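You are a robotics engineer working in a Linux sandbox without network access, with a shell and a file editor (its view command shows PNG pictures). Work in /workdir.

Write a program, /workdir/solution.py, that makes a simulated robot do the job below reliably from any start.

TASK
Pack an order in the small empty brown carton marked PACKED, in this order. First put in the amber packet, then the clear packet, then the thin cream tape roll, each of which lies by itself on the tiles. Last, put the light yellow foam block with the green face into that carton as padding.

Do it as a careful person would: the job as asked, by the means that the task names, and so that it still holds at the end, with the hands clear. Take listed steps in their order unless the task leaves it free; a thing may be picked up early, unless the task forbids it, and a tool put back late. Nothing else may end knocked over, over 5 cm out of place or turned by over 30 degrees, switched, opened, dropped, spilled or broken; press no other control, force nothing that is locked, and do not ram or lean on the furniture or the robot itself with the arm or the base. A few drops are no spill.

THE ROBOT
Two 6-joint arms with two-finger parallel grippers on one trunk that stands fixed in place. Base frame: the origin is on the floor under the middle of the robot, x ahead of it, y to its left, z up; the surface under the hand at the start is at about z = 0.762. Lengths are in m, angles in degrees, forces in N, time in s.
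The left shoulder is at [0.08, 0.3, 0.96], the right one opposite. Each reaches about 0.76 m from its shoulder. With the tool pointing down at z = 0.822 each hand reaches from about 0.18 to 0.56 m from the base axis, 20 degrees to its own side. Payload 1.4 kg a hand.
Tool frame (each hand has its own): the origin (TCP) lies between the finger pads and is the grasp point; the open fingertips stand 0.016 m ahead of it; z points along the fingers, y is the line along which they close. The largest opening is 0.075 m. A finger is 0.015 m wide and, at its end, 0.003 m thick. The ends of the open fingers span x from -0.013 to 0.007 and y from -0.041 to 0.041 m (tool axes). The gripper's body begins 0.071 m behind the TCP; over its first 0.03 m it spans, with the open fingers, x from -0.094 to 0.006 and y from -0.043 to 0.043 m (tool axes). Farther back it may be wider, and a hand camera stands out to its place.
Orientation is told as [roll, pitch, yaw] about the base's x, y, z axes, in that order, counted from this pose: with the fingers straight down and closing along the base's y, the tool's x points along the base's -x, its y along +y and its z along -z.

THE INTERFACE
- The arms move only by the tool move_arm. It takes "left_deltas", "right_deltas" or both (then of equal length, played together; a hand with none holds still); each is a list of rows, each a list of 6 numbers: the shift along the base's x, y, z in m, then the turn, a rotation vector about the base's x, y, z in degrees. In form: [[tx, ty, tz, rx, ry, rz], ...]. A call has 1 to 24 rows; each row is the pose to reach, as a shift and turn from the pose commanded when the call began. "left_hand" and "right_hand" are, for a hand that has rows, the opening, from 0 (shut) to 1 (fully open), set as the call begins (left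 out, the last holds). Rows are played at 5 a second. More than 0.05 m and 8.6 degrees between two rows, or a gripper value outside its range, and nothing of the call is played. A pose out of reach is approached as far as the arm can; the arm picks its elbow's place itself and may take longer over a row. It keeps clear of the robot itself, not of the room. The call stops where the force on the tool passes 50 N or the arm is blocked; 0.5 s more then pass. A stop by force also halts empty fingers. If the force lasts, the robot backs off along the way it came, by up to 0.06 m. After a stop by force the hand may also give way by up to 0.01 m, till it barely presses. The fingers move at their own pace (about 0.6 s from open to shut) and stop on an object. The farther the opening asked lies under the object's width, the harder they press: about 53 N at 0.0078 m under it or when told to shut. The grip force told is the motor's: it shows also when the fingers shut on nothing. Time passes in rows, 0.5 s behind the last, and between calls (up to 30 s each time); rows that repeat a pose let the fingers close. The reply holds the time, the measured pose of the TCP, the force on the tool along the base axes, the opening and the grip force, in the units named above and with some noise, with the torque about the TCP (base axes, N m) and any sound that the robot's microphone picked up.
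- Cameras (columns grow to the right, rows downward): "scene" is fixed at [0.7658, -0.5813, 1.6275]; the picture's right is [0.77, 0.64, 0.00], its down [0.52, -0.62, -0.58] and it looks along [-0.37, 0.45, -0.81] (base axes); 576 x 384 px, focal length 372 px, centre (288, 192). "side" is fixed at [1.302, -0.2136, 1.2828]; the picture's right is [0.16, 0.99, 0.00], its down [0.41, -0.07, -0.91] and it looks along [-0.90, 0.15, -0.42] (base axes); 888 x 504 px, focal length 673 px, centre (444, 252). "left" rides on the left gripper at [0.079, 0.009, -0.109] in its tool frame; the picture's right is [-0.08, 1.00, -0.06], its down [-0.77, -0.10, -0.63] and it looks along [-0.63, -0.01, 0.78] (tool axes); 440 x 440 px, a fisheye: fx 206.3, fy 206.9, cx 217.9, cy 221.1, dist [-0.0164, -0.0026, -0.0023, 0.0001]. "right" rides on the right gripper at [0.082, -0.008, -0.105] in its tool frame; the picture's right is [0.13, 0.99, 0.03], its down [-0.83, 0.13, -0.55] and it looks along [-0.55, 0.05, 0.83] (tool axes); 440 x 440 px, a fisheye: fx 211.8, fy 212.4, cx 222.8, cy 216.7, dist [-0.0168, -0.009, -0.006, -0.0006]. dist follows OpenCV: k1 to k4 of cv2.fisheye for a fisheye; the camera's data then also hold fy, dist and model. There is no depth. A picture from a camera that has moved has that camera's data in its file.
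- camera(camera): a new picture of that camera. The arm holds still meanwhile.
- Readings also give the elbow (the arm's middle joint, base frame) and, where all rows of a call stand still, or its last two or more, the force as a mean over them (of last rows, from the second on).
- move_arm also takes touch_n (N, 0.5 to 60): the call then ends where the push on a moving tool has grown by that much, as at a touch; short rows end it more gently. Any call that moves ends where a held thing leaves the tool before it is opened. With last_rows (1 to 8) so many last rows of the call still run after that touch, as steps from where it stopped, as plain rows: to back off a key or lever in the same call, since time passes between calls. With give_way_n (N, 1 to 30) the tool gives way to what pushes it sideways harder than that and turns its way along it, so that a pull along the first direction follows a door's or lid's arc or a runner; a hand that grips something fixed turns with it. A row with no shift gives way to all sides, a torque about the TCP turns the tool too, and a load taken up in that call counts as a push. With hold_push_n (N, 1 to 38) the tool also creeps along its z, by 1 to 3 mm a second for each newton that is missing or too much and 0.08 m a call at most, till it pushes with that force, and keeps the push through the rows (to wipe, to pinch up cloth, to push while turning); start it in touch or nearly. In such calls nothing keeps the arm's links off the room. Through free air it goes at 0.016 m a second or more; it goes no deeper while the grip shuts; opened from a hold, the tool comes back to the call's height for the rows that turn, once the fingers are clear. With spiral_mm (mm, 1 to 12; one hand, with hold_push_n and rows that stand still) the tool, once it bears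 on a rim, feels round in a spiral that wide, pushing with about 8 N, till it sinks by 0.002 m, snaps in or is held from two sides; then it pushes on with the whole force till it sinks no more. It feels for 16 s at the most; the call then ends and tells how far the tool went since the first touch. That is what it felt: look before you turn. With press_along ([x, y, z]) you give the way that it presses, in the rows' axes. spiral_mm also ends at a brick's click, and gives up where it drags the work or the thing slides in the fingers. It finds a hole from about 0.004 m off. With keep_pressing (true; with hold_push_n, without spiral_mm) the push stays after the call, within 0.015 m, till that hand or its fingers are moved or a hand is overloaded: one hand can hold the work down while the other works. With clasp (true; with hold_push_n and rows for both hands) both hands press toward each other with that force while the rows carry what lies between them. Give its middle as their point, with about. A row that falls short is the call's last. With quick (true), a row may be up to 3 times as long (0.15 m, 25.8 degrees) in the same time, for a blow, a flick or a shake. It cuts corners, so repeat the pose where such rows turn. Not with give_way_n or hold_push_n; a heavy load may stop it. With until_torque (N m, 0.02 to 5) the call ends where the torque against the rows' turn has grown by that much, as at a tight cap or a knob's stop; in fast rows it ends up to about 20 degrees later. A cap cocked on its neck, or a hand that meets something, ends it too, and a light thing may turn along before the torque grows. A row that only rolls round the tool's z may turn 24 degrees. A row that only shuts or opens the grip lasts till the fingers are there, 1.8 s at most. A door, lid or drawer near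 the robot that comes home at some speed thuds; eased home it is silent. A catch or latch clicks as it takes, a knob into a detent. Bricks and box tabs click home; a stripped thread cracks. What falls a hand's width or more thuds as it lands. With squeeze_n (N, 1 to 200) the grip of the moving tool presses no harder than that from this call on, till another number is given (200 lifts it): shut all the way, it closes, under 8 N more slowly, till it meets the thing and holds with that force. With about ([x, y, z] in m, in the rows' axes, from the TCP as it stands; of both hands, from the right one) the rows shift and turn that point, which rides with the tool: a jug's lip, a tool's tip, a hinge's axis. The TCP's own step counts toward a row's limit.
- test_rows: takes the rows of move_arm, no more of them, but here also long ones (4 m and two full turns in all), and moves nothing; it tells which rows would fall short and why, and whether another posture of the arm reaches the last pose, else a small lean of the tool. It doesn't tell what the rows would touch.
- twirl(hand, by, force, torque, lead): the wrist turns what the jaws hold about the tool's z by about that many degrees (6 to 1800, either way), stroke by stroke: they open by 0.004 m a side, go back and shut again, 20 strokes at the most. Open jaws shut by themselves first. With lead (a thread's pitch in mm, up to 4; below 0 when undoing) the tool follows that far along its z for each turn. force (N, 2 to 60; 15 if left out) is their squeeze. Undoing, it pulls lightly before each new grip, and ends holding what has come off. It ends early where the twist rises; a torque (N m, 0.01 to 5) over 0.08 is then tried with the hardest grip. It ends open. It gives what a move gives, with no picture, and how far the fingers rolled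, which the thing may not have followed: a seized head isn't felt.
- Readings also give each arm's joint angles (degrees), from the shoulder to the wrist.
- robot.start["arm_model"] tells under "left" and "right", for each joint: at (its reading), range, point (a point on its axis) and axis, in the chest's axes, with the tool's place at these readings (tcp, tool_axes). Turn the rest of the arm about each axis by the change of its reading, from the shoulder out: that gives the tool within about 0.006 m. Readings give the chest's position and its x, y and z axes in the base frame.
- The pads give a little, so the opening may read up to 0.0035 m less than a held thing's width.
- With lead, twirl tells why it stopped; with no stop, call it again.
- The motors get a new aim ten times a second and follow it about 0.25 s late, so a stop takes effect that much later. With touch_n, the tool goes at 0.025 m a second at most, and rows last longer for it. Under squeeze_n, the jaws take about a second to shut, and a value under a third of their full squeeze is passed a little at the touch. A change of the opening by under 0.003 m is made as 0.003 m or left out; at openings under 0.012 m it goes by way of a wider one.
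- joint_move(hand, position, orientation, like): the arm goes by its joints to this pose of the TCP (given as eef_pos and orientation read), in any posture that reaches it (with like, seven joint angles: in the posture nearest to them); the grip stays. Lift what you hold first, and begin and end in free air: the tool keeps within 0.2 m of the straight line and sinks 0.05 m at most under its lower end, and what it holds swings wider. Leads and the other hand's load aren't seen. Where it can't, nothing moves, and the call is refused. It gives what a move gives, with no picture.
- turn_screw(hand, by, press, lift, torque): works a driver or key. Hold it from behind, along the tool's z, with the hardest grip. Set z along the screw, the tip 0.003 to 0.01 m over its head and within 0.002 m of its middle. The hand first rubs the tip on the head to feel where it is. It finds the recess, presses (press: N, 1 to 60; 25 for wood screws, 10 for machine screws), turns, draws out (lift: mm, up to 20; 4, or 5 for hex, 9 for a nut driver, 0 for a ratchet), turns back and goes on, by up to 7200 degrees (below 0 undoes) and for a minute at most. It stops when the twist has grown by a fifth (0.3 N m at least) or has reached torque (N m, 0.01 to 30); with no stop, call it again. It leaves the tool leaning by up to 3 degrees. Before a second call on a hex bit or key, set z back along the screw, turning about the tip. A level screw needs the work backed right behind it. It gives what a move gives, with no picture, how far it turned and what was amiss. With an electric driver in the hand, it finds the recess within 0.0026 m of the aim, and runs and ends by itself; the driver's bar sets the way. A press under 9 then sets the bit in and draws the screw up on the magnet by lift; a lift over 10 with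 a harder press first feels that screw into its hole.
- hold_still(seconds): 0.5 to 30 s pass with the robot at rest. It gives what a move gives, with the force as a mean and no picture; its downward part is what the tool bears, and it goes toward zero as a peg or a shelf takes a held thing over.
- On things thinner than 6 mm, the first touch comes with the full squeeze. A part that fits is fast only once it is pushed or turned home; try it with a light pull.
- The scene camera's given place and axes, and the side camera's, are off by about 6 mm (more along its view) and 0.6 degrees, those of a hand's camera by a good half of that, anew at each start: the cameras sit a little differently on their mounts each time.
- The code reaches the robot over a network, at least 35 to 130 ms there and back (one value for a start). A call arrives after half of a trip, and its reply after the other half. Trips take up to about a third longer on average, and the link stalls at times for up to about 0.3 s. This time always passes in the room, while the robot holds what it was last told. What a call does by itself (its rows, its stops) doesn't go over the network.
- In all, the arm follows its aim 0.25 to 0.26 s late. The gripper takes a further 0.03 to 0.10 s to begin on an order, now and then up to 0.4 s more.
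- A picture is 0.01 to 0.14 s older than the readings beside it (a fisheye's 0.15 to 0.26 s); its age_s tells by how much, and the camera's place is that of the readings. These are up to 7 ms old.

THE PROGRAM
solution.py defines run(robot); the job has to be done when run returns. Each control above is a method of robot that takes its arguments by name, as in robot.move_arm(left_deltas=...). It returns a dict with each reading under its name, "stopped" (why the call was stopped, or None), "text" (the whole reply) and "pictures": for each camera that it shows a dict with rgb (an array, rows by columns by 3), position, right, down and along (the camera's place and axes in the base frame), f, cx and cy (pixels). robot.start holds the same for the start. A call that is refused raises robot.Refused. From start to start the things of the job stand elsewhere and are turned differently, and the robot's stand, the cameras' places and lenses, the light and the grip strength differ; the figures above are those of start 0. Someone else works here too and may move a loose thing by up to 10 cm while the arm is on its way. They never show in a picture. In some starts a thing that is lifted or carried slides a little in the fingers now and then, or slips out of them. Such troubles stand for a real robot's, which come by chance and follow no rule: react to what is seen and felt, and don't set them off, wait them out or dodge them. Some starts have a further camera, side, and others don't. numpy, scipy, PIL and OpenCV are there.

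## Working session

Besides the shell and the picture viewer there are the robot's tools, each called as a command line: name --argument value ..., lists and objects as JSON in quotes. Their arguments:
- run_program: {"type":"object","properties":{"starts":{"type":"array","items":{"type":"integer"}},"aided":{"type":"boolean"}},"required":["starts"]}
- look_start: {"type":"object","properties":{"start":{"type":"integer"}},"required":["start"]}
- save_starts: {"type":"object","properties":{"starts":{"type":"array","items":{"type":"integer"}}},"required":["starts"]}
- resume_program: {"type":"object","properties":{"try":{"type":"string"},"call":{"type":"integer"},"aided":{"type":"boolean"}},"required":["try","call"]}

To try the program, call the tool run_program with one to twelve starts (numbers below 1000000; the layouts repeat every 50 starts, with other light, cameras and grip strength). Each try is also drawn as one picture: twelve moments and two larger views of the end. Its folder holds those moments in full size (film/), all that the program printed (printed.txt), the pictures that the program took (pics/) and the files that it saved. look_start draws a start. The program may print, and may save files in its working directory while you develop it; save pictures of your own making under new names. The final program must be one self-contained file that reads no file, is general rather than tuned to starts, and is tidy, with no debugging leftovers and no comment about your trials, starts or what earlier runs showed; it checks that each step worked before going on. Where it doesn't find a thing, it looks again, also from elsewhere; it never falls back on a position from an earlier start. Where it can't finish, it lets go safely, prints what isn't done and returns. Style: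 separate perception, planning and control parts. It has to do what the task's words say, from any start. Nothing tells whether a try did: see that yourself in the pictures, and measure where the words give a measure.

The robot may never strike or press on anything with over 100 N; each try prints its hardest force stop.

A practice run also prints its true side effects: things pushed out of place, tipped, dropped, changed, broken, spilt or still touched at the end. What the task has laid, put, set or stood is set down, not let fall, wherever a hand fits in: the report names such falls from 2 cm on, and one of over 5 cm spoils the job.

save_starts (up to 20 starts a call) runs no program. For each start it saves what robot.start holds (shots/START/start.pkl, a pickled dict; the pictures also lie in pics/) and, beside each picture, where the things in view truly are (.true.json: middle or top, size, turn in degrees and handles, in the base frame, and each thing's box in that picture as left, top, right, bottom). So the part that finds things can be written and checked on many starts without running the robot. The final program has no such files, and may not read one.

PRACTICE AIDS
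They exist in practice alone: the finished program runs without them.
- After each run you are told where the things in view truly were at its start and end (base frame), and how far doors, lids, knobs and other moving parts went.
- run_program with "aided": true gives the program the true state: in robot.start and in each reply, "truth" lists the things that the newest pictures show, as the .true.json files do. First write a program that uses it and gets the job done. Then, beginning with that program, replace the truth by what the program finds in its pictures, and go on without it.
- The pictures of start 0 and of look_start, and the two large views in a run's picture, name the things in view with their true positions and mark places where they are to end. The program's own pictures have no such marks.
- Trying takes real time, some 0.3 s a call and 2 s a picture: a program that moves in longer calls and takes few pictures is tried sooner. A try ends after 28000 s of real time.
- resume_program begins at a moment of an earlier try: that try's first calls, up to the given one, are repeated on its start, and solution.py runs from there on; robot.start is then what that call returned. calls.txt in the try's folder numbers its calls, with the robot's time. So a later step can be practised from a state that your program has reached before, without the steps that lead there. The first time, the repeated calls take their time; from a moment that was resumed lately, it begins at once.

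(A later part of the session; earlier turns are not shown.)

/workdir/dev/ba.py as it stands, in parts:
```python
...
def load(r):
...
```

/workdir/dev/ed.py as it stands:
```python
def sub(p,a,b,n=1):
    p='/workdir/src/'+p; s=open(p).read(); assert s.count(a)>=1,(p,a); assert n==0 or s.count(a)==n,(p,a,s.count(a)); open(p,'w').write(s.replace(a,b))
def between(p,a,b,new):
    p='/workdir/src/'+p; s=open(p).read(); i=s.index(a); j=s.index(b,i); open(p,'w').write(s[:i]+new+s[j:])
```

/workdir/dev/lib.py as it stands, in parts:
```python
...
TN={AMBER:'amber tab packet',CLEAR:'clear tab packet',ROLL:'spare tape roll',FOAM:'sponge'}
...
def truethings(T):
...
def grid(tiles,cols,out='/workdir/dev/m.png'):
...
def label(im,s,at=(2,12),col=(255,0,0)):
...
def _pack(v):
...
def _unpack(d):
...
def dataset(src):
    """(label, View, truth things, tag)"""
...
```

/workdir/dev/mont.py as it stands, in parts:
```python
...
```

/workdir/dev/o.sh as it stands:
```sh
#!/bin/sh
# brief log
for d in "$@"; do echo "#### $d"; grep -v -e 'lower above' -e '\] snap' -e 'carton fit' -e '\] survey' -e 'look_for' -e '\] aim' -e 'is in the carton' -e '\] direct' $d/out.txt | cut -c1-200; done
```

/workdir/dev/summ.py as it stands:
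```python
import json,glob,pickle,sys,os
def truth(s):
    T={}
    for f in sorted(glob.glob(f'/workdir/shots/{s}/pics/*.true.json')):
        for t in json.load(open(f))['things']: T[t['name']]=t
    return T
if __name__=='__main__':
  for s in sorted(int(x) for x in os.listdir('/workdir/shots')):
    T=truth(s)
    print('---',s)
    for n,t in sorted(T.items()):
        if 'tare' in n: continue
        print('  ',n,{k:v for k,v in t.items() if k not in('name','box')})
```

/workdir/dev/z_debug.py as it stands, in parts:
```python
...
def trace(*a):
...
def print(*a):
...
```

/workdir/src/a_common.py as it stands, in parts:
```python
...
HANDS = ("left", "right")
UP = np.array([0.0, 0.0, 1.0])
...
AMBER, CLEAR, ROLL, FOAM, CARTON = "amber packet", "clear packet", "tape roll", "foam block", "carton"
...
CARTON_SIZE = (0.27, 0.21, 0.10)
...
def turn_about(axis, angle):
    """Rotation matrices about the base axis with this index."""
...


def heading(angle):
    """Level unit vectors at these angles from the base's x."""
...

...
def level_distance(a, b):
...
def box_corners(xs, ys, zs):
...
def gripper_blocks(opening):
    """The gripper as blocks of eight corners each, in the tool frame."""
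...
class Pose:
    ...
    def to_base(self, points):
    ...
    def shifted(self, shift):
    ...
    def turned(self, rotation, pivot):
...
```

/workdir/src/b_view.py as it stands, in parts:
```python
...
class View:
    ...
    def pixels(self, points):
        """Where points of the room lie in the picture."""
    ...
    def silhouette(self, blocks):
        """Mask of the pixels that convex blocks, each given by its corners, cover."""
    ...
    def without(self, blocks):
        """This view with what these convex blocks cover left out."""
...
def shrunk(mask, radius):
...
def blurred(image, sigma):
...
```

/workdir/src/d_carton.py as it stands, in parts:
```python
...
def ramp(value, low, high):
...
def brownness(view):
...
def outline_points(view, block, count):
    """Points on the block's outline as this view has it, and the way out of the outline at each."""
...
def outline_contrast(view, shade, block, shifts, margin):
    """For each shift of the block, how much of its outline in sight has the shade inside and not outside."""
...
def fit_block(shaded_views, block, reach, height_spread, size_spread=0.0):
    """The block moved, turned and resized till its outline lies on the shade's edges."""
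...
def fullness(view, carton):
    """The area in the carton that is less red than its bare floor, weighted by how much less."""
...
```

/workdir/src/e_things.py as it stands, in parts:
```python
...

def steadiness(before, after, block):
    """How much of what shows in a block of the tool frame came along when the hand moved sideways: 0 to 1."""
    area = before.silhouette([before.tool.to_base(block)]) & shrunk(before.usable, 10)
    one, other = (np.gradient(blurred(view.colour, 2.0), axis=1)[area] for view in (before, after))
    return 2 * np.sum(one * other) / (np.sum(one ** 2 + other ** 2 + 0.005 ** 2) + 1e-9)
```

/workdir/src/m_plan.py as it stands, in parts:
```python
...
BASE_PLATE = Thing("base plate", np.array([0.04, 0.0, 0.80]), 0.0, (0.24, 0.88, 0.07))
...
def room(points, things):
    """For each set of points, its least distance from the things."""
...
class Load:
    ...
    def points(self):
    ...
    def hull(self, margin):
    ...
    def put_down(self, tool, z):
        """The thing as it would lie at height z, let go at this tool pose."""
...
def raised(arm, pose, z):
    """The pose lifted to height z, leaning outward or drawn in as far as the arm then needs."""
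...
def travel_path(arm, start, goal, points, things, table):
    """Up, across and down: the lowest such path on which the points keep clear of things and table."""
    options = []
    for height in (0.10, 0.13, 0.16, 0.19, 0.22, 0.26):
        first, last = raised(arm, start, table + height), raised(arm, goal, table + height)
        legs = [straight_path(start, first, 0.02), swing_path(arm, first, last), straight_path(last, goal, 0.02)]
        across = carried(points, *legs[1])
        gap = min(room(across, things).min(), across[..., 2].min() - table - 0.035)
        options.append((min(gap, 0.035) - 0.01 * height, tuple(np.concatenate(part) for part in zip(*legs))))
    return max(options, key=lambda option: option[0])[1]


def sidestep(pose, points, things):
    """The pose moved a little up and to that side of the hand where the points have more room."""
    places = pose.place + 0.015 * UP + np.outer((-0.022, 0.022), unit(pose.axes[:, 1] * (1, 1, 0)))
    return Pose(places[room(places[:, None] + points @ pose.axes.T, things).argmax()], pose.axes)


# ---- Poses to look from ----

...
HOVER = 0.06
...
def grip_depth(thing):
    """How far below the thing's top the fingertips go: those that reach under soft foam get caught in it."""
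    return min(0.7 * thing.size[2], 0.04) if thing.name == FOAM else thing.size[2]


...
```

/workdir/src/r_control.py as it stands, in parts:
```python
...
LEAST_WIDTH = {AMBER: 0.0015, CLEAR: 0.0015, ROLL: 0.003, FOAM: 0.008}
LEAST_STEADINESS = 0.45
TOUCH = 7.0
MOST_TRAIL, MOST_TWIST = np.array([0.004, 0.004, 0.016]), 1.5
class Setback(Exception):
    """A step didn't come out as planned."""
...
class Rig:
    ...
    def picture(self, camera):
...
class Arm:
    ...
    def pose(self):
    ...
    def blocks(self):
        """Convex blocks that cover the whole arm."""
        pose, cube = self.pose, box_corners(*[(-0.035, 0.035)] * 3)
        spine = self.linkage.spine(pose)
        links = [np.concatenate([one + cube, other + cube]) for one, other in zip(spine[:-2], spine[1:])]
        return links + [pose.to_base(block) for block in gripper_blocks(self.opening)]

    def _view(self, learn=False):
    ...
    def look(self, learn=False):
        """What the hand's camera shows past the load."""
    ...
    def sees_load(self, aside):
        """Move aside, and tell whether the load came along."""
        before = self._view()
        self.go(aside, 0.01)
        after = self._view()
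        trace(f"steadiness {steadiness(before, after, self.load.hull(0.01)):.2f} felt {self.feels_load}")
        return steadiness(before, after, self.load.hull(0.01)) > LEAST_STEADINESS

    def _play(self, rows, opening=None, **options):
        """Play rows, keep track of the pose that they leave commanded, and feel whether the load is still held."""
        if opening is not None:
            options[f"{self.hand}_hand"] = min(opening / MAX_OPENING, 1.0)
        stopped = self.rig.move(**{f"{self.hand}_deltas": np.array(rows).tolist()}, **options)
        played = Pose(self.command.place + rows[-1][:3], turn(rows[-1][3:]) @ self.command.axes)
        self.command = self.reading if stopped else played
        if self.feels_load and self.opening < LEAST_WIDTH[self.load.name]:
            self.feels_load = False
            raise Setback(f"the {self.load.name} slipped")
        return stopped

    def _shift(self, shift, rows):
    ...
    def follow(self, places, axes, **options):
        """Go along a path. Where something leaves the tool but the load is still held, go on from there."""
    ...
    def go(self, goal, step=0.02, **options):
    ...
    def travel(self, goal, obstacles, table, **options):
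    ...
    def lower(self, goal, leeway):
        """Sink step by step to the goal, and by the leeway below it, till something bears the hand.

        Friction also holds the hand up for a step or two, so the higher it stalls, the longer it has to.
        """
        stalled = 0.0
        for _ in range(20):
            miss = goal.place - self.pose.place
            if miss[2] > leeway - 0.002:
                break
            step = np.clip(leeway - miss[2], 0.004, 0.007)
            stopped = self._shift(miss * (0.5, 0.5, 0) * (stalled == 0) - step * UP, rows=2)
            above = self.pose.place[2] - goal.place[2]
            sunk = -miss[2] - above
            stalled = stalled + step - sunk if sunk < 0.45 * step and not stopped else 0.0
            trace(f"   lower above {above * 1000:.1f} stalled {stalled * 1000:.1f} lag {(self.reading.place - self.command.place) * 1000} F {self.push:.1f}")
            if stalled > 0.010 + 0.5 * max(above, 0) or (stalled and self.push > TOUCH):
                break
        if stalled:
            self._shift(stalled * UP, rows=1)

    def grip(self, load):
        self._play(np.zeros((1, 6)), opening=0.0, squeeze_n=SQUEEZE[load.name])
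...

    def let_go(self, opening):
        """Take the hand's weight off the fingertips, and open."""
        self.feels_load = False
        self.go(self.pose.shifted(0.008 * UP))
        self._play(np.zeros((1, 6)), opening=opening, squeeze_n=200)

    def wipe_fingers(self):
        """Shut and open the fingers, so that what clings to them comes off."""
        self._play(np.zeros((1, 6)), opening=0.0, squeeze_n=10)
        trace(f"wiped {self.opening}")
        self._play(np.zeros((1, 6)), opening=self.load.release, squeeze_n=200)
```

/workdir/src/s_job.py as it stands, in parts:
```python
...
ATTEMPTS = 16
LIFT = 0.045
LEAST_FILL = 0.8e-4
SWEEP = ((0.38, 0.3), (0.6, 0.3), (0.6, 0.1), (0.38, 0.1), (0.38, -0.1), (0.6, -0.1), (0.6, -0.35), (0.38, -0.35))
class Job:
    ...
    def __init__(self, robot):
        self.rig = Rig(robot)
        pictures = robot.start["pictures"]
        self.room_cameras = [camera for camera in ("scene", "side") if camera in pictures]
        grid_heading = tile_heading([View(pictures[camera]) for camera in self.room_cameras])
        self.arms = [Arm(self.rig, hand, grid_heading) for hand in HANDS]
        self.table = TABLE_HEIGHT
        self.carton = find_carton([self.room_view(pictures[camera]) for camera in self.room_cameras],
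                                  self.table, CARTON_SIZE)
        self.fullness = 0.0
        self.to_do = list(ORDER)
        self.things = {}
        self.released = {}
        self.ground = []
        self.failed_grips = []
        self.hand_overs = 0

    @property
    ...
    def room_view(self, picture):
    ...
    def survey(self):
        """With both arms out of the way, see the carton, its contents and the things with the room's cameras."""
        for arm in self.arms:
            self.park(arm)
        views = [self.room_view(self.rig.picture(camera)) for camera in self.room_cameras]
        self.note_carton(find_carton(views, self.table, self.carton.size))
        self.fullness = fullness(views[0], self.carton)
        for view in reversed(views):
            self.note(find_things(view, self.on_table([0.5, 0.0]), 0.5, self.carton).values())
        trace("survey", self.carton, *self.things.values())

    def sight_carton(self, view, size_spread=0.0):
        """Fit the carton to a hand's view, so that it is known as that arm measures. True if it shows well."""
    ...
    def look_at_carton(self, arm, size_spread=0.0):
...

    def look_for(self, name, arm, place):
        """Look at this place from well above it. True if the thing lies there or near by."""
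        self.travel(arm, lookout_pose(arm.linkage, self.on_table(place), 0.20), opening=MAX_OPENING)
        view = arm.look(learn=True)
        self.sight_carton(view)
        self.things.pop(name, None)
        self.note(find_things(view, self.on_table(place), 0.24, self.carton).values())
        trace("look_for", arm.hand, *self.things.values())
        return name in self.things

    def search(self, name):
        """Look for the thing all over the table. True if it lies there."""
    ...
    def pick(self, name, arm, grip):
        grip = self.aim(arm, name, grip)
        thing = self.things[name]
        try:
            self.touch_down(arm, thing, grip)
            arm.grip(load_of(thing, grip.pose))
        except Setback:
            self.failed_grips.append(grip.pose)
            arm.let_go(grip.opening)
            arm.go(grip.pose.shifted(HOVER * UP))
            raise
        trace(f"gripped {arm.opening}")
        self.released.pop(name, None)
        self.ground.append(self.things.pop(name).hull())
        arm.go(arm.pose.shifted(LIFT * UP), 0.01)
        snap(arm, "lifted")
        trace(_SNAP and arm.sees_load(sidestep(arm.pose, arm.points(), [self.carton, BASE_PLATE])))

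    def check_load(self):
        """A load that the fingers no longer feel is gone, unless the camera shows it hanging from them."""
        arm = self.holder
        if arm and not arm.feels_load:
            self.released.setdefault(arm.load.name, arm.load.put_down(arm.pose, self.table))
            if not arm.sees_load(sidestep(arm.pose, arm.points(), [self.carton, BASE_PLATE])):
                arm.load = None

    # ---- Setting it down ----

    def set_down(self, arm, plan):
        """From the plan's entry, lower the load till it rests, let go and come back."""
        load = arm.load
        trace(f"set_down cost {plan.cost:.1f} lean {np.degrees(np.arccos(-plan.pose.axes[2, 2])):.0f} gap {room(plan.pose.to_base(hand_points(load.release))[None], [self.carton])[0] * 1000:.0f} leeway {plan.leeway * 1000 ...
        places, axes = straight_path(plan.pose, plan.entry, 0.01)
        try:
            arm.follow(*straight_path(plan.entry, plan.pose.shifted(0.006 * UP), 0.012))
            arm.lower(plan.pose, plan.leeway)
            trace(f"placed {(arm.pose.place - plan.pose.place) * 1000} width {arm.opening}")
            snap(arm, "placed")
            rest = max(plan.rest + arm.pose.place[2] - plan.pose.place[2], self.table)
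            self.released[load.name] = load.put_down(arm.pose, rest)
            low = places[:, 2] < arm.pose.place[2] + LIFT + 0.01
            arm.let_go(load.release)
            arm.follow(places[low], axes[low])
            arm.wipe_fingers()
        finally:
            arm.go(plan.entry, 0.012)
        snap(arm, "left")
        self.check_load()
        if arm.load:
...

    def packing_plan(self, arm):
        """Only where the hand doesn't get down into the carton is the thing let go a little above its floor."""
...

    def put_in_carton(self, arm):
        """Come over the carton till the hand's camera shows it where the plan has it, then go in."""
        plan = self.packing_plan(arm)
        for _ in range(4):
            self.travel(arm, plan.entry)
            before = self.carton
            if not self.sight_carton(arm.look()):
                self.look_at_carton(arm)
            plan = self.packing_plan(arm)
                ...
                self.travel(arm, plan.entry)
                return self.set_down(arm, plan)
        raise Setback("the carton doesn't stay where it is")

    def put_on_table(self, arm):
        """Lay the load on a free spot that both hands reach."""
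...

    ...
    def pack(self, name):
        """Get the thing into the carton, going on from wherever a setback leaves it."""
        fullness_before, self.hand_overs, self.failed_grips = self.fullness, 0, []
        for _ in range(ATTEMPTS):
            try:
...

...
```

```bash
cd /workdir && cat > dev/t_pairs.py <<'E'
import sys,re; sys.path.insert(0,'/workdir/dev')
from lib import *
from lib import _pack,_unpack
P=[]
for r in sys.argv[1:]:
    D={int(re.search(r'(\d+)$',n)[1]):(v,T) for n,v,T,tag in dataset(r) if 'sees_load' in tag}
    for l in open('runs/'+r+'/out.txt'):
        m=re.match(r'\[(\d+) \d+\] ===== (.*)',l)
        if m: name=m[2]
        m=re.match(r'\[(\d+) \d+\] steadiness (\S+) felt (\w+)',l)
        if m:
            i=int(m[1]); j=max(k for k in D if k<i)
            P.append((f'{r[9:]}/{i}',name,m[3]=='True',float(m[2]),_pack(D[j][0]),_pack(D[i][0])))
pickle.dump(P,open('dev/pairs.pkl','wb'))
tiles=[]
for n,name,held,s,a,b in sorted(P,key=lambda p:p[3] if p[2] else 0.8-p[3])[:6]:
    a,b=_unpack(a),_unpack(b)
    print(n,name,held,s,(b.pose.place-a.pose.place)@a.pose.axes*1000)
    tiles+=[label(a.rgb[60:340,80:360].copy(),f'{n} {held} {s}'),b.rgb[60:340,80:360]]
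grid(tiles,6)
E
python3 dev/t_pairs.py $(ls runs | grep ^015)
```

```text
9/72 amber packet True 0.11 [-20.3   8.1 -11.3]
8/52 amber packet False 0.54 [ 10.5   6.2 -16.8]
10/32 amber packet True 0.33 [21.3 -1.1 -7.8]
7/125 clear packet True 0.39 [21.   5.7 -1.8]
7/32 amber packet True 0.41 [ 19.8   8.  -10.5]
11/50 amber packet False 0.39 [15.3 13.4 -2.6]
```

View /workdir/dev/m.png

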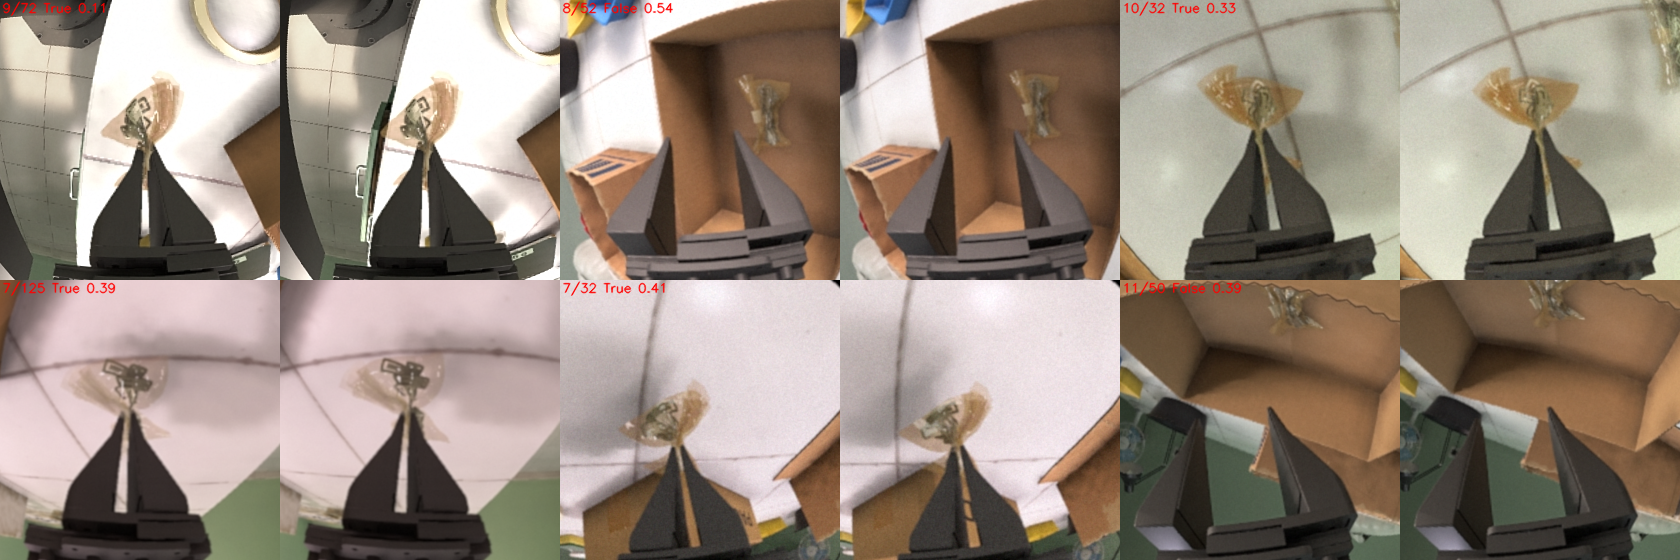

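```bash
cd /workdir && cat > dev/t_pairs2.py <<'E'
import sys,re; sys.path.insert(0,'/workdir/dev')
from lib import *
from lib import _unpack
P=[(n,name,held,_unpack(a),_unpack(b)) for n,name,held,s,a,b in pickle.load(open('dev/pairs.pkl','rb'))]
def blk(name):
    if name==ROLL: return box_corners((-.056,.056),(-.09,.09),(-.008,.026))
    return box_corners((-.06,.06),(-.043,.043),(-.015,.03))
def m(a,b,name,s1,s2,tau,lo):
    area=a.silhouette([a.tool.to_base(blk(name))])&shrunk(a.usable,10)
    g=[np.gradient(blurred(v.colour,s1)-(blurred(v.colour,s2) if s2 else 0),axis=1)[area] for v in (a,b)]
    g=[np.sign(x)*ramp(np.abs(x),lo*tau,tau) for x in g]
    return np.sum(g[0]*g[1])/3
for s1,s2 in ((1.5,0),(2,0),(2.5,0),(3,0)):
  for tau,lo in ((.02,.5),(.03,.3),(.03,.5),(.045,.4)):
    H=np.sort([m(a,b,name,s1,s2,tau,lo) for n,name,h,a,b in P if h]); F=np.sort([m(a,b,name,s1,s2,tau,lo) for n,name,h,a,b in P if not h])
    print(s1,s2,tau,lo,'held',H[:6].round(),'med',np.median(H).round(),'free',F[-6:].round(),F[0].round())
E
python3 dev/t_pairs2.py
```

```text
1.5 0 0.02 0.5 held [448. 499. 500. 523. 826. 858.] med 1285.0 free [1011. 1040. 1264. 1930. 1947. 3532.] -725.0
1.5 0 0.03 0.3 held [325. 352. 370. 382. 514. 616.] med 971.0 free [ 692.  747.  973. 1190. 1501. 2541.] -562.0
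1.5 0 0.03 0.5 held [255. 274. 295. 325. 333. 505.] med 846.0 free [ 491.  584.  783.  818. 1243. 2068.] -515.0
1.5 0 0.045 0.4 held [107. 154. 162. 191. 236. 253.] med 616.0 free [346. 354. 412. 551. 826. 923.] -219.0
2 0 0.02 0.5 held [573. 603. 614. 697. 791. 792.] med 1182.0 free [1164. 1369. 1406. 2039. 2215. 3712.] -690.0
2 0 0.03 0.3 held [421. 428. 461. 500. 516. 522.] med 974.0 free [ 791. 1050. 1073. 1231. 1714. 2693.] -529.0
2 0 0.03 0.5 held [330. 334. 344. 381. 392. 425.] med 844.0 free [ 580.  799.  848.  898. 1424. 2222.] -487.0
2 0 0.045 0.4 held [125. 159. 184. 198. 251. 270.] med 501.0 free [ 365.  377.  520.  584.  913. 1003.] -191.0
2.5 0 0.02 0.5 held [660. 673. 690. 693. 727. 788.] med 1225.0 free [1289. 1519. 1681. 2145. 2427. 3892.] -623.0
2.5 0 0.03 0.3 held [405. 471. 476. 495. 515. 527.] med 929.0 free [ 887. 1131. 1285. 1312. 1846. 2851.] -454.0
2.5 0 0.03 0.5 held [287. 335. 359. 373. 413. 417.] med 790.0 free [ 662.  827.  935. 1096. 1530. 2377.] -420.0
2.5 0 0.045 0.4 held [ 99. 144. 177. 189. 206. 209.] med 401.0 free [ 378.  486.  581.  676.  970. 1083.] -132.0
3 0 0.02 0.5 held [603. 665. 667. 710. 720. 724.] med 1263.0 free [1392. 1594. 1950. 2281. 2560. 4071.] -663.0
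3 0 0.03 0.3 held [336. 438. 460. 464. 484. 486.] med 921.0 free [ 987. 1155. 1345. 1517. 1928. 2999.] -413.0
3 0 0.03 0.5 held [226. 324. 344. 355. 357. 371.] med 741.0 free [ 817.  853.  940. 1284. 1591. 2514.] -339.0
3 0 0.045 0.4 held [ 64.  79. 130. 136. 149. 152.] med 338.0 free [ 454.  556.  597.  805.  979. 1144.] -98.0
```

```bash
cd /workdir && cat > dev/t_pairs2.py <<'E'
import sys,re; sys.path.insert(0,'/workdir/dev')
from lib import *
from lib import _unpack
P=[(n,name,held,_unpack(a),_unpack(b)) for n,name,held,s,a,b in pickle.load(open('dev/pairs.pkl','rb'))]
def blk(name):
    if name==ROLL: return box_corners((-.056,.056),(-.09,.09),(-.008,.026))
    return box_corners((-.06,.06),(-.043,.043),(-.015,.03))
def m(a,b,name,R,tol,least):
    area=a.silhouette([a.tool.to_base(blk(name))])&shrunk(a.usable,R+4)
    one,other=(blurred(v.colour.mean(-1),1.0) for v in (a,b))
    C=cv2.goodFeaturesToTrack(one,100,0.002,7,mask=np.uint8(area))
    n=0
    for x,y in ([] if C is None else C[:,0].astype(int)):
        patch=cv2.getRectSubPix(one,(2*R+1,)*2,(float(x),float(y))); win=cv2.getRectSubPix(other,(2*R+101,)*2,(float(x),float(y)))
        _,best,_,at=cv2.minMaxLoc(cv2.matchTemplate(win,patch,cv2.TM_CCOEFF_NORMED))
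        n+=best>least and np.hypot(at[0]-50,at[1]-50)<=tol
    return n
for R in (7,10):
  for tol in (3,5,7):
   for least in (.75,.88):
    H=sorted((m(a,b,name,R,tol,least),n,name[0]) for n,name,h,a,b in P if h); F=sorted((m(a,b,name,R,tol,least),n,name[0]) for n,name,h,a,b in P if not h)
    print(R,tol,least,'held',*[f'{a}{c}' for a,b,c in H[:7]],'med',H[len(H)//2][0],'free',*[f'{a}:{b}' for a,b,c in F[-5:]])
E
python3 dev/t_pairs2.py
```

```text
7 3 0.75 held 7a 9a 10c 12c 13t 19c 21a med 29 free 3:10/50 4:8/52 6:11/50 6:7/92 11:14/104
7 3 0.88 held 6a 6a 9c 12c 13t 18a 18c med 26 free 3:10/50 4:8/52 6:11/50 6:7/92 11:14/104
7 5 0.75 held 18a 19t 22a 26t 27t 27c 27c med 35 free 8:14/51 9:7/92 11:8/52 13:11/50 33:14/104
7 5 0.88 held 14a 16a 19t 20a 23a 25c 25c med 31 free 6:14/51 9:7/92 11:8/52 13:11/50 33:14/104
7 7 0.75 held 19a 27c 28a 28c 28a 29a 30t med 38 free 19:8/52 32:11/50 35:14/150 37:14/51 42:14/104
7 7 0.88 held 14a 20a 24a 26c 26c 27c 28a med 35 free 19:8/52 31:11/50 33:14/51 34:14/150 41:14/104
10 3 0.75 held 6a 11c 12t 14a 15c 16c 21t med 30 free 3:11/50 4:11/191 5:8/52 6:7/92 12:14/104
10 3 0.88 held 5a 9c 10c 11a 12t 16c 18a med 27 free 3:11/50 4:11/191 5:8/52 6:7/92 12:14/104
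10 5 0.75 held 18t 21a 24a 26t 26c 26c 26t med 37 free 7:7/92 8:14/150 13:8/52 15:11/50 35:14/104
10 5 0.88 held 17a 18a 18t 21a 22c 25c 25a med 33 free 7:7/92 8:14/150 13:8/52 15:11/50 34:14/104
10 7 0.75 held 25a 26c 27c 27t 28t 29a 30t med 42 free 21:8/52 29:11/50 37:14/150 37:14/51 45:14/104
10 7 0.88 held 21a 21a 24c 25c 25a 26c 27t med 34 free 21:8/52 29:11/50 36:14/150 36:14/51 43:14/104
```

```bash
cd /workdir && grep -n -e 'carton fit' -e survey -e ===== -e set_down -e gripped runs/015_start9/out.txt | cut -d: -f2 | cut -c1-95 | head -24; dev/o.sh runs/015_start14 | grep -e set_down -e choose
```

```text
[4 8] survey <carto 0.603 -0.139 0.767 y145 s0.64 err -9 9 y1> <amber 0.540 0.146 0.762 y100 s1
[8 18]   carton fit <carto 0.618 -0.144 0.768 y145 s0.89 err 6 4 y1> [270.2 209.7 100. ]
[8 18] ===== amber packet
[11 29]   carton fit <carto 0.621 -0.155 0.767 y146 s1.00 err 9 -7 y2> [270.2 209.7 100. ]
[26 49] gripped 0.0039
[33 59] set_down cost 0.5 lean 24 gap 96 leeway 20
[54 93]   carton fit <carto 0.565 -0.173 0.763 y144 s1.00 err 9 6 y0> [270.2 209.7 100. ]
[67 113] gripped 0.0046
[75 125]   carton fit <carto 0.559 -0.178 0.767 y144 s1.00 err 3 1 y-0> [270.2 209.7 100. ]
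[76 127] set_down cost 0.1 lean 6 gap 31 leeway 20
[97 154] survey <carto 0.547 -0.182 0.775 y145 s0.89 err -2 2 y1> <tape  0.362 -0.051 0.765 y0 
[97 154] ===== clear packet
[100 170]   carton fit <carto 0.551 -0.183 0.772 y143 s0.83 err 2 1 y-1> [270.2 209.7 100. ]
[115 190] gripped 0.0045
[123 204]   carton fit <carto 0.551 -0.187 0.768 y144 s0.78 err 2 -3 y-0> [270.2 209.7 100. ]
[124 210] set_down cost 1.2 lean 30 gap 24 leeway 8
[142 232] survey <carto 0.547 -0.182 0.775 y145 s0.89 err -2 2 y1> <tape  0.364 -0.051 0.765 y0
[142 232] ===== tape roll
[144 250]   carton fit <carto 0.558 -0.181 0.765 y144 s1.00 err 9 3 y-0> [270.2 209.7 100. ]
[157 265] gripped 0.0103
[164 274]   carton fit <carto 0.551 -0.185 0.766 y144 s0.99 err 2 -1 y-0> [270.2 209.7 100. ]
[165 276] set_down cost 1.5 lean 0 gap 29 leeway 20
[186 299] survey <carto 0.547 -0.182 0.775 y145 s0.91 err -2 2 y1> <foam  0.353 -0.341 0.762 y6
[186 299] ===== foam block
[8 18] choose [9.4, inf] detour 8.0
[36 67] set_down cost 7.6 lean 48 gap 18 leeway 0
[57 103] choose [5.7, inf] detour 7.8
[63 114] choose [6.0, inf] detour 7.8
[90 158] set_down cost 5.0 lean 49 gap 14 leeway 0
[108 183] choose [11.2, 6.6] detour 11.2
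[137 235] set_down cost 6.7 lean 38 gap 19 leeway 2
[154 257] choose [10.3, 6.1] detour 14.4
[178 299] set_down cost 8.4 lean 42 gap 30 leeway 16
```

```bash
cd /workdir && cat > dev/t_moved.py <<'E'
import sys,re; sys.path.insert(0,'/workdir/dev')
from lib import *
for r in sys.argv[1:]:
    L=pickle.load(open('runs/'+r+'/log.pkl','rb')); P={}
    for i,(n,k,o) in enumerate(L):
        if 'left_eef_pos' in o: last=o
        for t in o.get('truth') or []:
            if t['name'] not in list(TN.values())+['dispatch carton']: continue
            c=np.array(t['centre']); d=min(np.linalg.norm(np.array(last[h+'_eef_pos'])-c) for h in HANDS)
            if t['name'] in P:
                j,c0,d0,t0=P[t['name']]
                between=[s for x in L[j:i+1] for s in x[1].get('stack',[])]
                if level_distance(c,c0)>.015 and abs(c[2]-c0[2])<.004 and 'grip' not in between and d0>.035 and (t['name']=='dispatch carton' or 'sees_load' not in between):
                    print(r,t['name'],f'moved {level_distance(c,c0)*1000:.0f} between calls {j}-{i} t {t0:.0f}-{last["t"]:.0f} hand dist {d0:.2f} -> {min(np.linalg.norm(np.array(last[h+"_eef_pos"])-c0) for h in HANDS):.2f}',k.get('stack')[-4:])
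            P[t['name']]=(i,c,d,last['t'])
E
python3 dev/t_moved.py $(ls runs | grep -e ^015 -e ^008 -e ^006)
```

```text
006_start0 clear tab packet moved 52 between calls 124-125 t 227-230 hand dist 0.20 -> 0.07 ['travel', 'follow', '_play', 'move']
008_start1 clear tab packet moved 85 between calls 46-47 t 89-93 hand dist 0.20 -> 0.07 ['travel', 'follow', '_play', 'move']
008_start10 amber tab packet moved 92 between calls 15-16 t 36-38 hand dist 0.09 -> 0.06 ['go', 'follow', '_play', 'move']
008_start10 dispatch carton moved 15 between calls 95-96 t 160-161 hand dist 0.04 -> 0.03 ['set_down', 'let_go', '_play', 'move']
008_start4 spare tape roll moved 61 between calls 89-90 t 159-164 hand dist 0.20 -> 0.08 ['travel', 'follow', '_play', 'move']
008_start4 spare tape roll moved 29 between calls 91-92 t 164-173 hand dist 0.11 -> 0.19 ['travel', 'follow', '_play', 'move']
008_start5 spare tape roll moved 25 between calls 143-144 t 256-258 hand dist 0.04 -> 0.07 ['go', 'follow', '_play', 'move']
008_start6 spare tape roll moved 16 between calls 186-187 t 290-291 hand dist 0.09 -> 0.09 ['set_down', 'let_go', '_play', 'move']
015_start10 spare tape roll moved 35 between calls 169-170 t 271-274 hand dist 0.04 -> 0.06 ['travel', 'follow', '_play', 'move']
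015_start12 spare tape roll moved 51 between calls 103-104 t 176-180 hand dist 0.20 -> 0.09 ['travel', 'follow', '_play', 'move']
015_start12 spare tape roll moved 39 between calls 129-130 t 216-221 hand dist 0.04 -> 0.07 ['travel', 'follow', '_play', 'move']
015_start14 clear tab packet moved 44 between calls 59-60 t 108-112 hand dist 0.20 -> 0.07 ['travel', 'follow', '_play', 'move']
015_start14 clear tab packet moved 17 between calls 60-61 t 112-112 hand dist 0.08 -> 0.08 ['aim', 'look', '_view', 'picture']
015_start14 clear tab packet moved 27 between calls 61-62 t 112-114 hand dist 0.09 -> 0.08 ['go', 'follow', '_play', 'move']
015_start7 clear tab packet moved 43 between calls 99-100 t 164-167 hand dist 0.20 -> 0.07 ['travel', 'follow', '_play', 'move']
015_start7 clear tab packet moved 19 between calls 101-102 t 167-168 hand dist 0.08 -> 0.07 ['go', 'follow', '_play', 'move']
015_start9 dispatch carton moved 64 between calls 50-51 t 77-87 hand dist 0.29 -> 0.46 ['travel', 'follow', '_play', 'move']
```

```bash
cd /workdir && cat > dev/t_cmove.py <<'E'
import sys,re; sys.path.insert(0,'/workdir/dev')
from lib import *
rng=np.random.default_rng(0); R=[]
for r in sys.argv[1:]:
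    for n,v,T,tag in dataset(r):
        kind='entry' if 'put_in_carton look' in tag else 'look' if 'look_for look' in tag else None
        if not kind or v.tool is None: continue
        if kind=='entry': v=v.without([v.tool.to_base(box_corners((-.055,.055),(-.04,.04),(-.02,.025)))])
        c=truethings(T)[CARTON]; S=[(v,brownness(v))]
        f0=fit_block(S,c,.03,.008); R.append((kind,0,f0.score,level_distance(f0.place,c.place),n))
        for k in range(4):
            d=rng.uniform(.03,.1); f=fit_block(S,replace(f0,place=f0.place+d*heading(rng.uniform(0,360))),.03,.008)
            R.append((kind,d,f.score,level_distance(f.hull(),f0.hull()).max(),n))
for kind in('entry','look'):
    A=[x for x in R if x[0]==kind and x[1]==0]; print(kind,len(A),'true scores',np.sort([x[2] for x in A])[:8]*100)
    A=[x for x in R if x[0]==kind and x[1]>0]; B=[x for x in A if x[3]>.012]
    print(' moved',len(A),'wrong',len(B),'top wrong',[(round(x[2],2),round(x[3]*1000),x[4]) for x in sorted(B,key=lambda x:-x[2])[:8]])
E
python3 dev/t_cmove.py $(ls runs | grep -e ^015 -e ^008) | sed 's/np.float64//g'
```

```text
entry 65 true scores [33.5 33.6 41.7 47.  50.  56.8 56.8 58.2]
 moved 260 wrong 168 top wrong [(np.float32(1.0), 39, '15/10ri77'), (np.float32(0.94), 23, '15/9ri208'), (np.float32(0.91), 14, '15/7ri170'), (np.float32(0.86), 88, '15/10ri77'), (np.float32(0.86), 90, '08/10ri87'), (np.float32(0.86), 52, '15/10ri125'), (np.float32(0.83), 24, '15/7ri170'), (np.float32(0.8), 67, '15/10ri169')]
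look 79 true scores [41.7 52.1 58.5 65.6 70.4 72.7 73.7 75. ]
 moved 316 wrong 109 top wrong [(np.float32(1.0), 12, '08/4le11'), (np.float32(0.99), 15, '08/10ri105'), (np.float32(0.99), 14, '15/10ri102'), (np.float32(0.74), 18, '08/1ri89'), (np.float32(0.73), 29, '15/12ri103'), (np.float32(0.71), 41, '15/12ri103'), (np.float32(0.59), 98, '08/0ri83'), (np.float32(0.59), 27, '08/4ri93')]
```

```bash
cd /workdir && cat > dev/t_cmove2.py <<'E'
import sys,re; sys.path.insert(0,'/workdir/dev')
from lib import *
rng=np.random.default_rng(0); R=[]
def draw(v,cs,txt):
    im=v.rgb.copy(); im[~v.usable]//=2
    for c,col in zip(cs,((0,255,0),(255,0,0))):
        for p in v.pixels(outline_points(v,c,10)[0]): cv2.circle(im,tuple(np.clip(p,-999,999).astype(int)),2,col,-1)
    return label(cv2.resize(im,(330,330),interpolation=cv2.INTER_AREA),txt,col=(255,255,0))
low=[];bad=[]
for r in sys.argv[1:]:
    for n,v,T,tag in dataset(r):
        if 'put_in_carton look' not in tag or 'look_at' in tag or v.tool is None: continue
        v=v.without([v.tool.to_base(box_corners((-.055,.055),(-.04,.04),(-.02,.025)))])
        c=truethings(T)[CARTON]; S=[(v,brownness(v))]
        f0=fit_block(S,c,.03,.008); low.append((f0.score,draw(v,[f0],f'{n} {f0.score:.2f}')))
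        b=[]
        for k in range(6):
            d=rng.uniform(.03,.1); f=fit_block(S,replace(f0,place=f0.place+d*heading(rng.uniform(0,360))),.03,.008)
            if level_distance(f.hull(),f0.hull()).max()>.02: b.append((f.score,draw(v,[f0,f],f'{n} {f0.score:.2f} {f.score:.2f}')))
        if b: bad.append(max(b,key=lambda x:x[0]))
low.sort(key=lambda x:x[0]); bad.sort(key=lambda x:-x[0])
grid([x[1] for x in low[:5]+bad[:5]],5)
E
python3 dev/t_cmove2.py $(ls runs | grep -e ^015 -e ^008); grep -h "carton fit" runs/015*/out.txt runs/008*/out.txt | awk '{print $10}' | sort | head -20 | xargs
```

```text
s0.33 s0.36 s0.42 s0.42 s0.43 s0.52 s0.54 s0.56 s0.60 s0.63 s0.65 s0.65 s0.67 s0.68 s0.70 s0.71 s0.73 s0.74 s0.74 s0.74
```

View /workdir/dev/m.png

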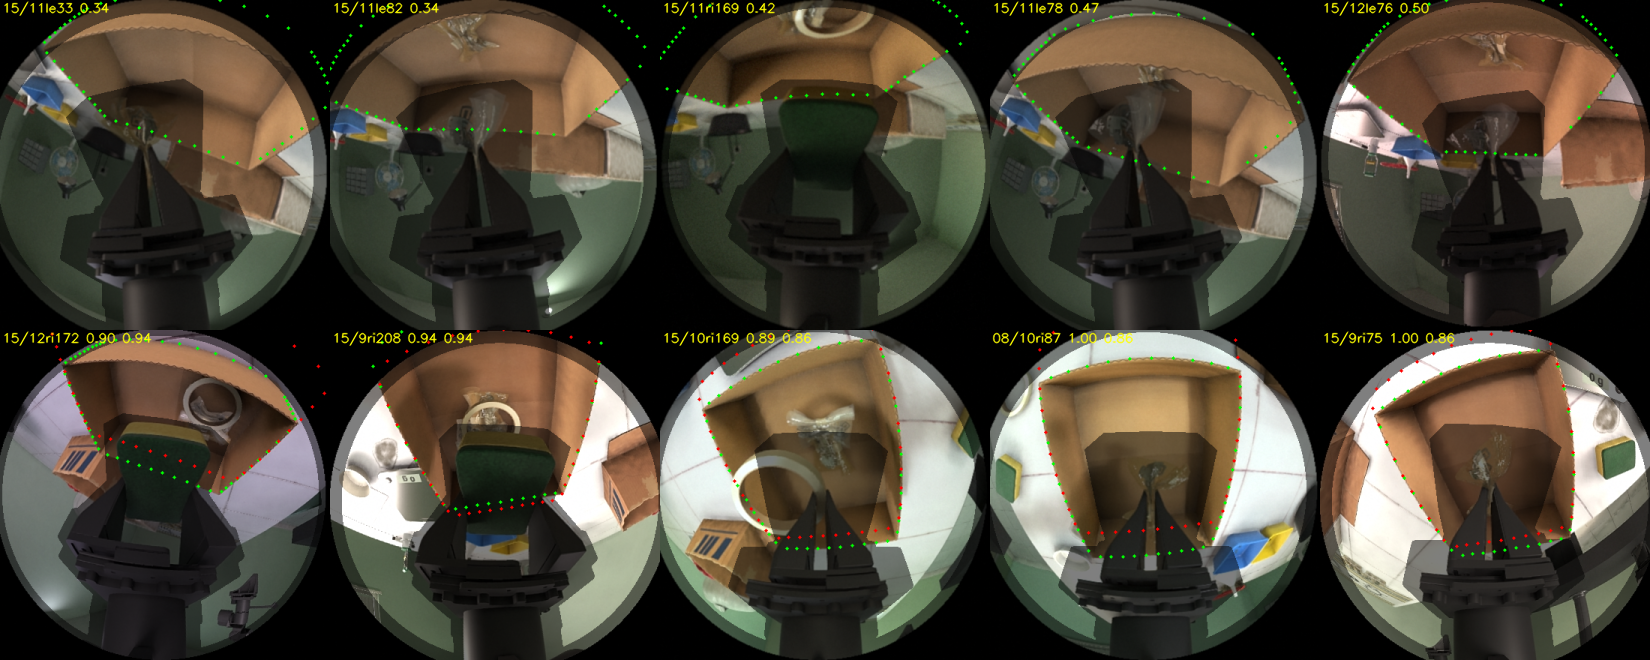

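```bash
cd /workdir && python3 - <<'E'
import sys; sys.path.insert(0,'dev')
from ed import *
p='e_things.py'
s=open('src/'+p).read(); s=s[:s.index('def steadiness')]+'''# ---- What has changed from one view to the next ----

def has_moved(carton, before, after):
    """Whether the carton's outline has left the place that it had in the earlier view of a fixed camera."""
    carton = fit_block([(before, brownness(before))], carton, 0.03, 0.005)
    both = copy.copy(before)
    both.usable = before.usable & after.usable
    then, now = (outline_contrast(both, brownness(view), carton, np.zeros((1, 3)), 0.012)[0]
                 for view in (before, after))
    trace(f"outline {then:.2f} {now / then:.2f}")
    return now < 0.8 * then


def came_along(block, before, after):
    """Whether what shows in a block of the tool frame kept its place in the picture when the hand swung aside."""
    area = before.silhouette([before.tool.to_base(block)]) & shrunk(before.usable, 12)
    one, other = (blurred(view.colour.mean(-1), 1.0) for view in (before, after))
    marks = cv2.goodFeaturesToTrack(one, 100, 0.002, 7, mask=np.uint8(area))
    steady = 0
    for mark in [] if marks is None else marks[:, 0].tolist():
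        patch, window = cv2.getRectSubPix(one, (17, 17), mark), cv2.getRectSubPix(other, (137, 137), mark)
        _, likeness, _, corner = cv2.minMaxLoc(cv2.matchTemplate(window, patch, cv2.TM_CCOEFF_NORMED))
        steady += likeness > 0.8 and np.hypot(corner[0] - 60, corner[1] - 60) <= 5
    trace(f"steadiness {steady}")
    return steady >= 10


'''
open('src/'+p,'w').write(s)
p='m_plan.py'
between(p,"def sidestep","# ---- Poses to look",'''def sidestep(arm, pose, points, things):
    """The pose after the arm has swung a little to that side where the points have more room."""
    poses = [pose.turned(turn_about(2, angle), arm.foot) for angle in (-5.0, 5.0)]
    return poses[room(np.array([option.to_base(points) for option in poses]), things).argmax()]


''')
sub(p,"min(0.7 * thing.size[2], 0.04)","min(0.6 * thing.size[2], 0.04)")
sub(p,'''the lowest such path on which the points keep clear of things and table."""''','''the lowest such path on which the points keep clear of the things and above the carton."""''')
sub(p,"(0.10, 0.13, 0.16, 0.19, 0.22, 0.26)","(0.13, 0.16, 0.19, 0.22, 0.26)")
sub(p,"across[..., 2].min() - table - 0.035)","across[..., 2].min() - table - CARTON_SIZE[2] + 0.022)")
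p='r_control.py'
sub(p,"LEAST_STEADINESS = 0.45\n","")
between(p,"        self.go(aside, 0.01)","    def _play",'''        self.go(aside, 0.01)
        self._play(np.zeros((1, 6)))
        trace(f"felt {self.feels_load}")
        return came_along(self.load.hull(0.01), before, self._view())

''')
sub(p,'''        """Convex blocks that cover the whole arm."""''','''        """Convex blocks that cover the whole arm, its camera and its load."""''')
sub(p,'''        return links + [pose.to_base(block) for block in gripper_blocks(self.opening)]''','''        hand = gripper_blocks(self.opening) + [box_corners((0, 0.115), (-0.03, 0.03), (-0.09, -0.15))]
        return links + [pose.to_base(block) for block in hand + ([self.load.hull(0.015)] if self.load else [])]''')
sub(p,'''        if stalled:
            self._shift(stalled * UP, rows=1)
''','''        if stalled:
            self._shift(stalled * UP, rows=1)
        return stalled > 0
''')
sub(p,"till something bears the hand.\n","till something bears the hand. True if so.\n")
sub(p,'''        """Take the hand's weight off the fingertips, and open."""
        self.feels_load = False
        self.go(self.pose.shifted(0.008 * UP))
        self._play(np.zeros((1, 6)), opening=opening, squeeze_n=200)
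''','''        self.feels_load = False
        self._play(np.zeros((1, 6)), opening=self.load.release, squeeze_n=200)
''')
sub(p,"def let_go(self, opening):","def let_go(self):")
sub(p,'''        trace(f"wiped {self.opening}")
        self._play(np.zeros((1, 6)), opening=self.load.release, squeeze_n=200)
''','''        trace(f"wiped {self.opening}")
        self.let_go()
''')
p='s_job.py'
sub(p,"self.fullness = 0.0","self.scene, self.fullness = None, 0.0")
sub(p,"self.fullness = fullness(views[0], self.carton)","self.scene, self.fullness = views[0], fullness(views[0], self.carton)")
sub(p,"        self.hand_overs = 0\n","        self.hand_overs = self.alarms = 0\n")
sub(p,"fullness_before, self.hand_overs, self.failed_grips = self.fullness, 0, []","fullness_before, self.failed_grips = self.fullness, []\n        self.hand_overs = self.alarms = 0")
sub(p,"    def look_for(self","""    def check_carton(self, arm):
        \"\"\"Before a hand goes down, see that the carton is where it was; if it isn't, measure it anew.\"\"\"
        if self.alarms < MOST_ALARMS and has_moved(self.carton, self.scene, self.room_view(self.rig.picture("scene"))):
            self.alarms += 1
            self.survey()
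            self.look_at_carton(arm)
            raise Setback("the carton isn't where it was")

    def look_for(self""")
sub(p,"LIFT = 0.045\n","MOST_ALARMS = 3\nLIFT = 0.045\n")
sub(p,'''            arm.let_go(grip.opening)
            arm.go(grip.pose.shifted(HOVER * UP))
''','''            arm.go(grip.pose.shifted(HOVER * UP), 0.01, opening=grip.opening, squeeze_n=200)
''')
sub(p,'''        thing = self.things[name]
        try:
''','''        thing = self.things[name]
        self.check_carton(arm)
        try:
''')
sub(p,"trace(_SNAP and arm.sees_load(sidestep(arm.pose,","trace(_SNAP and arm.sees_load(sidestep(arm.linkage, arm.pose,")
between(p,"            if not arm.sees_load(","    # ---- Setting it",'''            arm.go(raised(arm.linkage, arm.pose, self.table + 0.09))
            aside = sidestep(arm.linkage, arm.pose, arm.points(), [self.carton, BASE_PLATE])
            if self.alarms < MOST_ALARMS and arm.sees_load(aside):
                self.alarms += 1
            else:
                arm.load = None

''')
sub(p,'''        """From the plan's entry, lower the load till it rests, let go and come back."""
        load = arm.load
''','''        """Go in by the plan's entry, lower the load till it rests, let go and come back with nothing."""
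        load = arm.load
        self.travel(arm, plan.entry)
        self.check_carton(arm)
''')
sub(p,'''plan.pose.shifted(0.006 * UP), 0.012))
            arm.lower(plan.pose, plan.leeway)
''','''plan.pose.shifted(0.006 * UP), 0.012), touch_n=25)
            borne = arm.lower(plan.pose, plan.leeway)
''')
between(p,"            rest = max(plan.rest","            arm.follow(places[low]",'''            above = arm.pose.place[2] - plan.pose.place[2]
            if above > 0.03:
                raise Setback(f"the hand met something as it set the {load.name} down")
            self.released[load.name] = load.put_down(arm.pose, max(plan.rest + above, self.table))
            if borne:
                arm.go(arm.pose.shifted(0.008 * UP))
            arm.let_go()
            low = places[:, 2] < arm.pose.place[2] + LIFT + 0.01
''')
between(p,"    def put_in_carton","    def put_on_table",'''    def put_in_carton(self, arm):
        """Come over the carton, measure it from there with the hand's own camera, and go in."""
        self.travel(arm, self.packing_plan(arm).entry)
        if not self.sight_carton(arm.look()):
            self.look_at_carton(arm)
        self.set_down(arm, self.packing_plan(arm))

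''')
sub(p,"        self.travel(arm, plan.entry)\n        self.set_down(arm, plan)\n","        self.set_down(arm, plan)\n")
E
grep -q "^def trace" dev/lib.py || sed -i '2i def trace(*a): pass' dev/lib.py
cat > dev/st.py <<'E'
import sys,re
for d in sys.argv[1:]:
    t=open(d+'/out.txt').read(); f=lambda p:re.findall(p,t)
    mm=lambda xs:' '.join('%.3g'%(float(x)*1000) for x in xs)
    print('##',d[5:],'held',*f(r'felt True\n.*steadiness (\d+)'),'| free',*f(r'felt False\n.*steadiness (\d+)'),'| added',*f(r'added (\S+)'),'| grip',mm(f(r'gripped (\S+)')),'| outline',*sorted(f(r'outline \S+ (\S+)'))[:3],'seen',min(f(r'outline (\S+)'),default=''))
    for l in f(r'.*(?:STOP|TEXT|Traceback).*'): print('   ',l[:150])
E
dev/build.sh True
```

```text
(no output)
```

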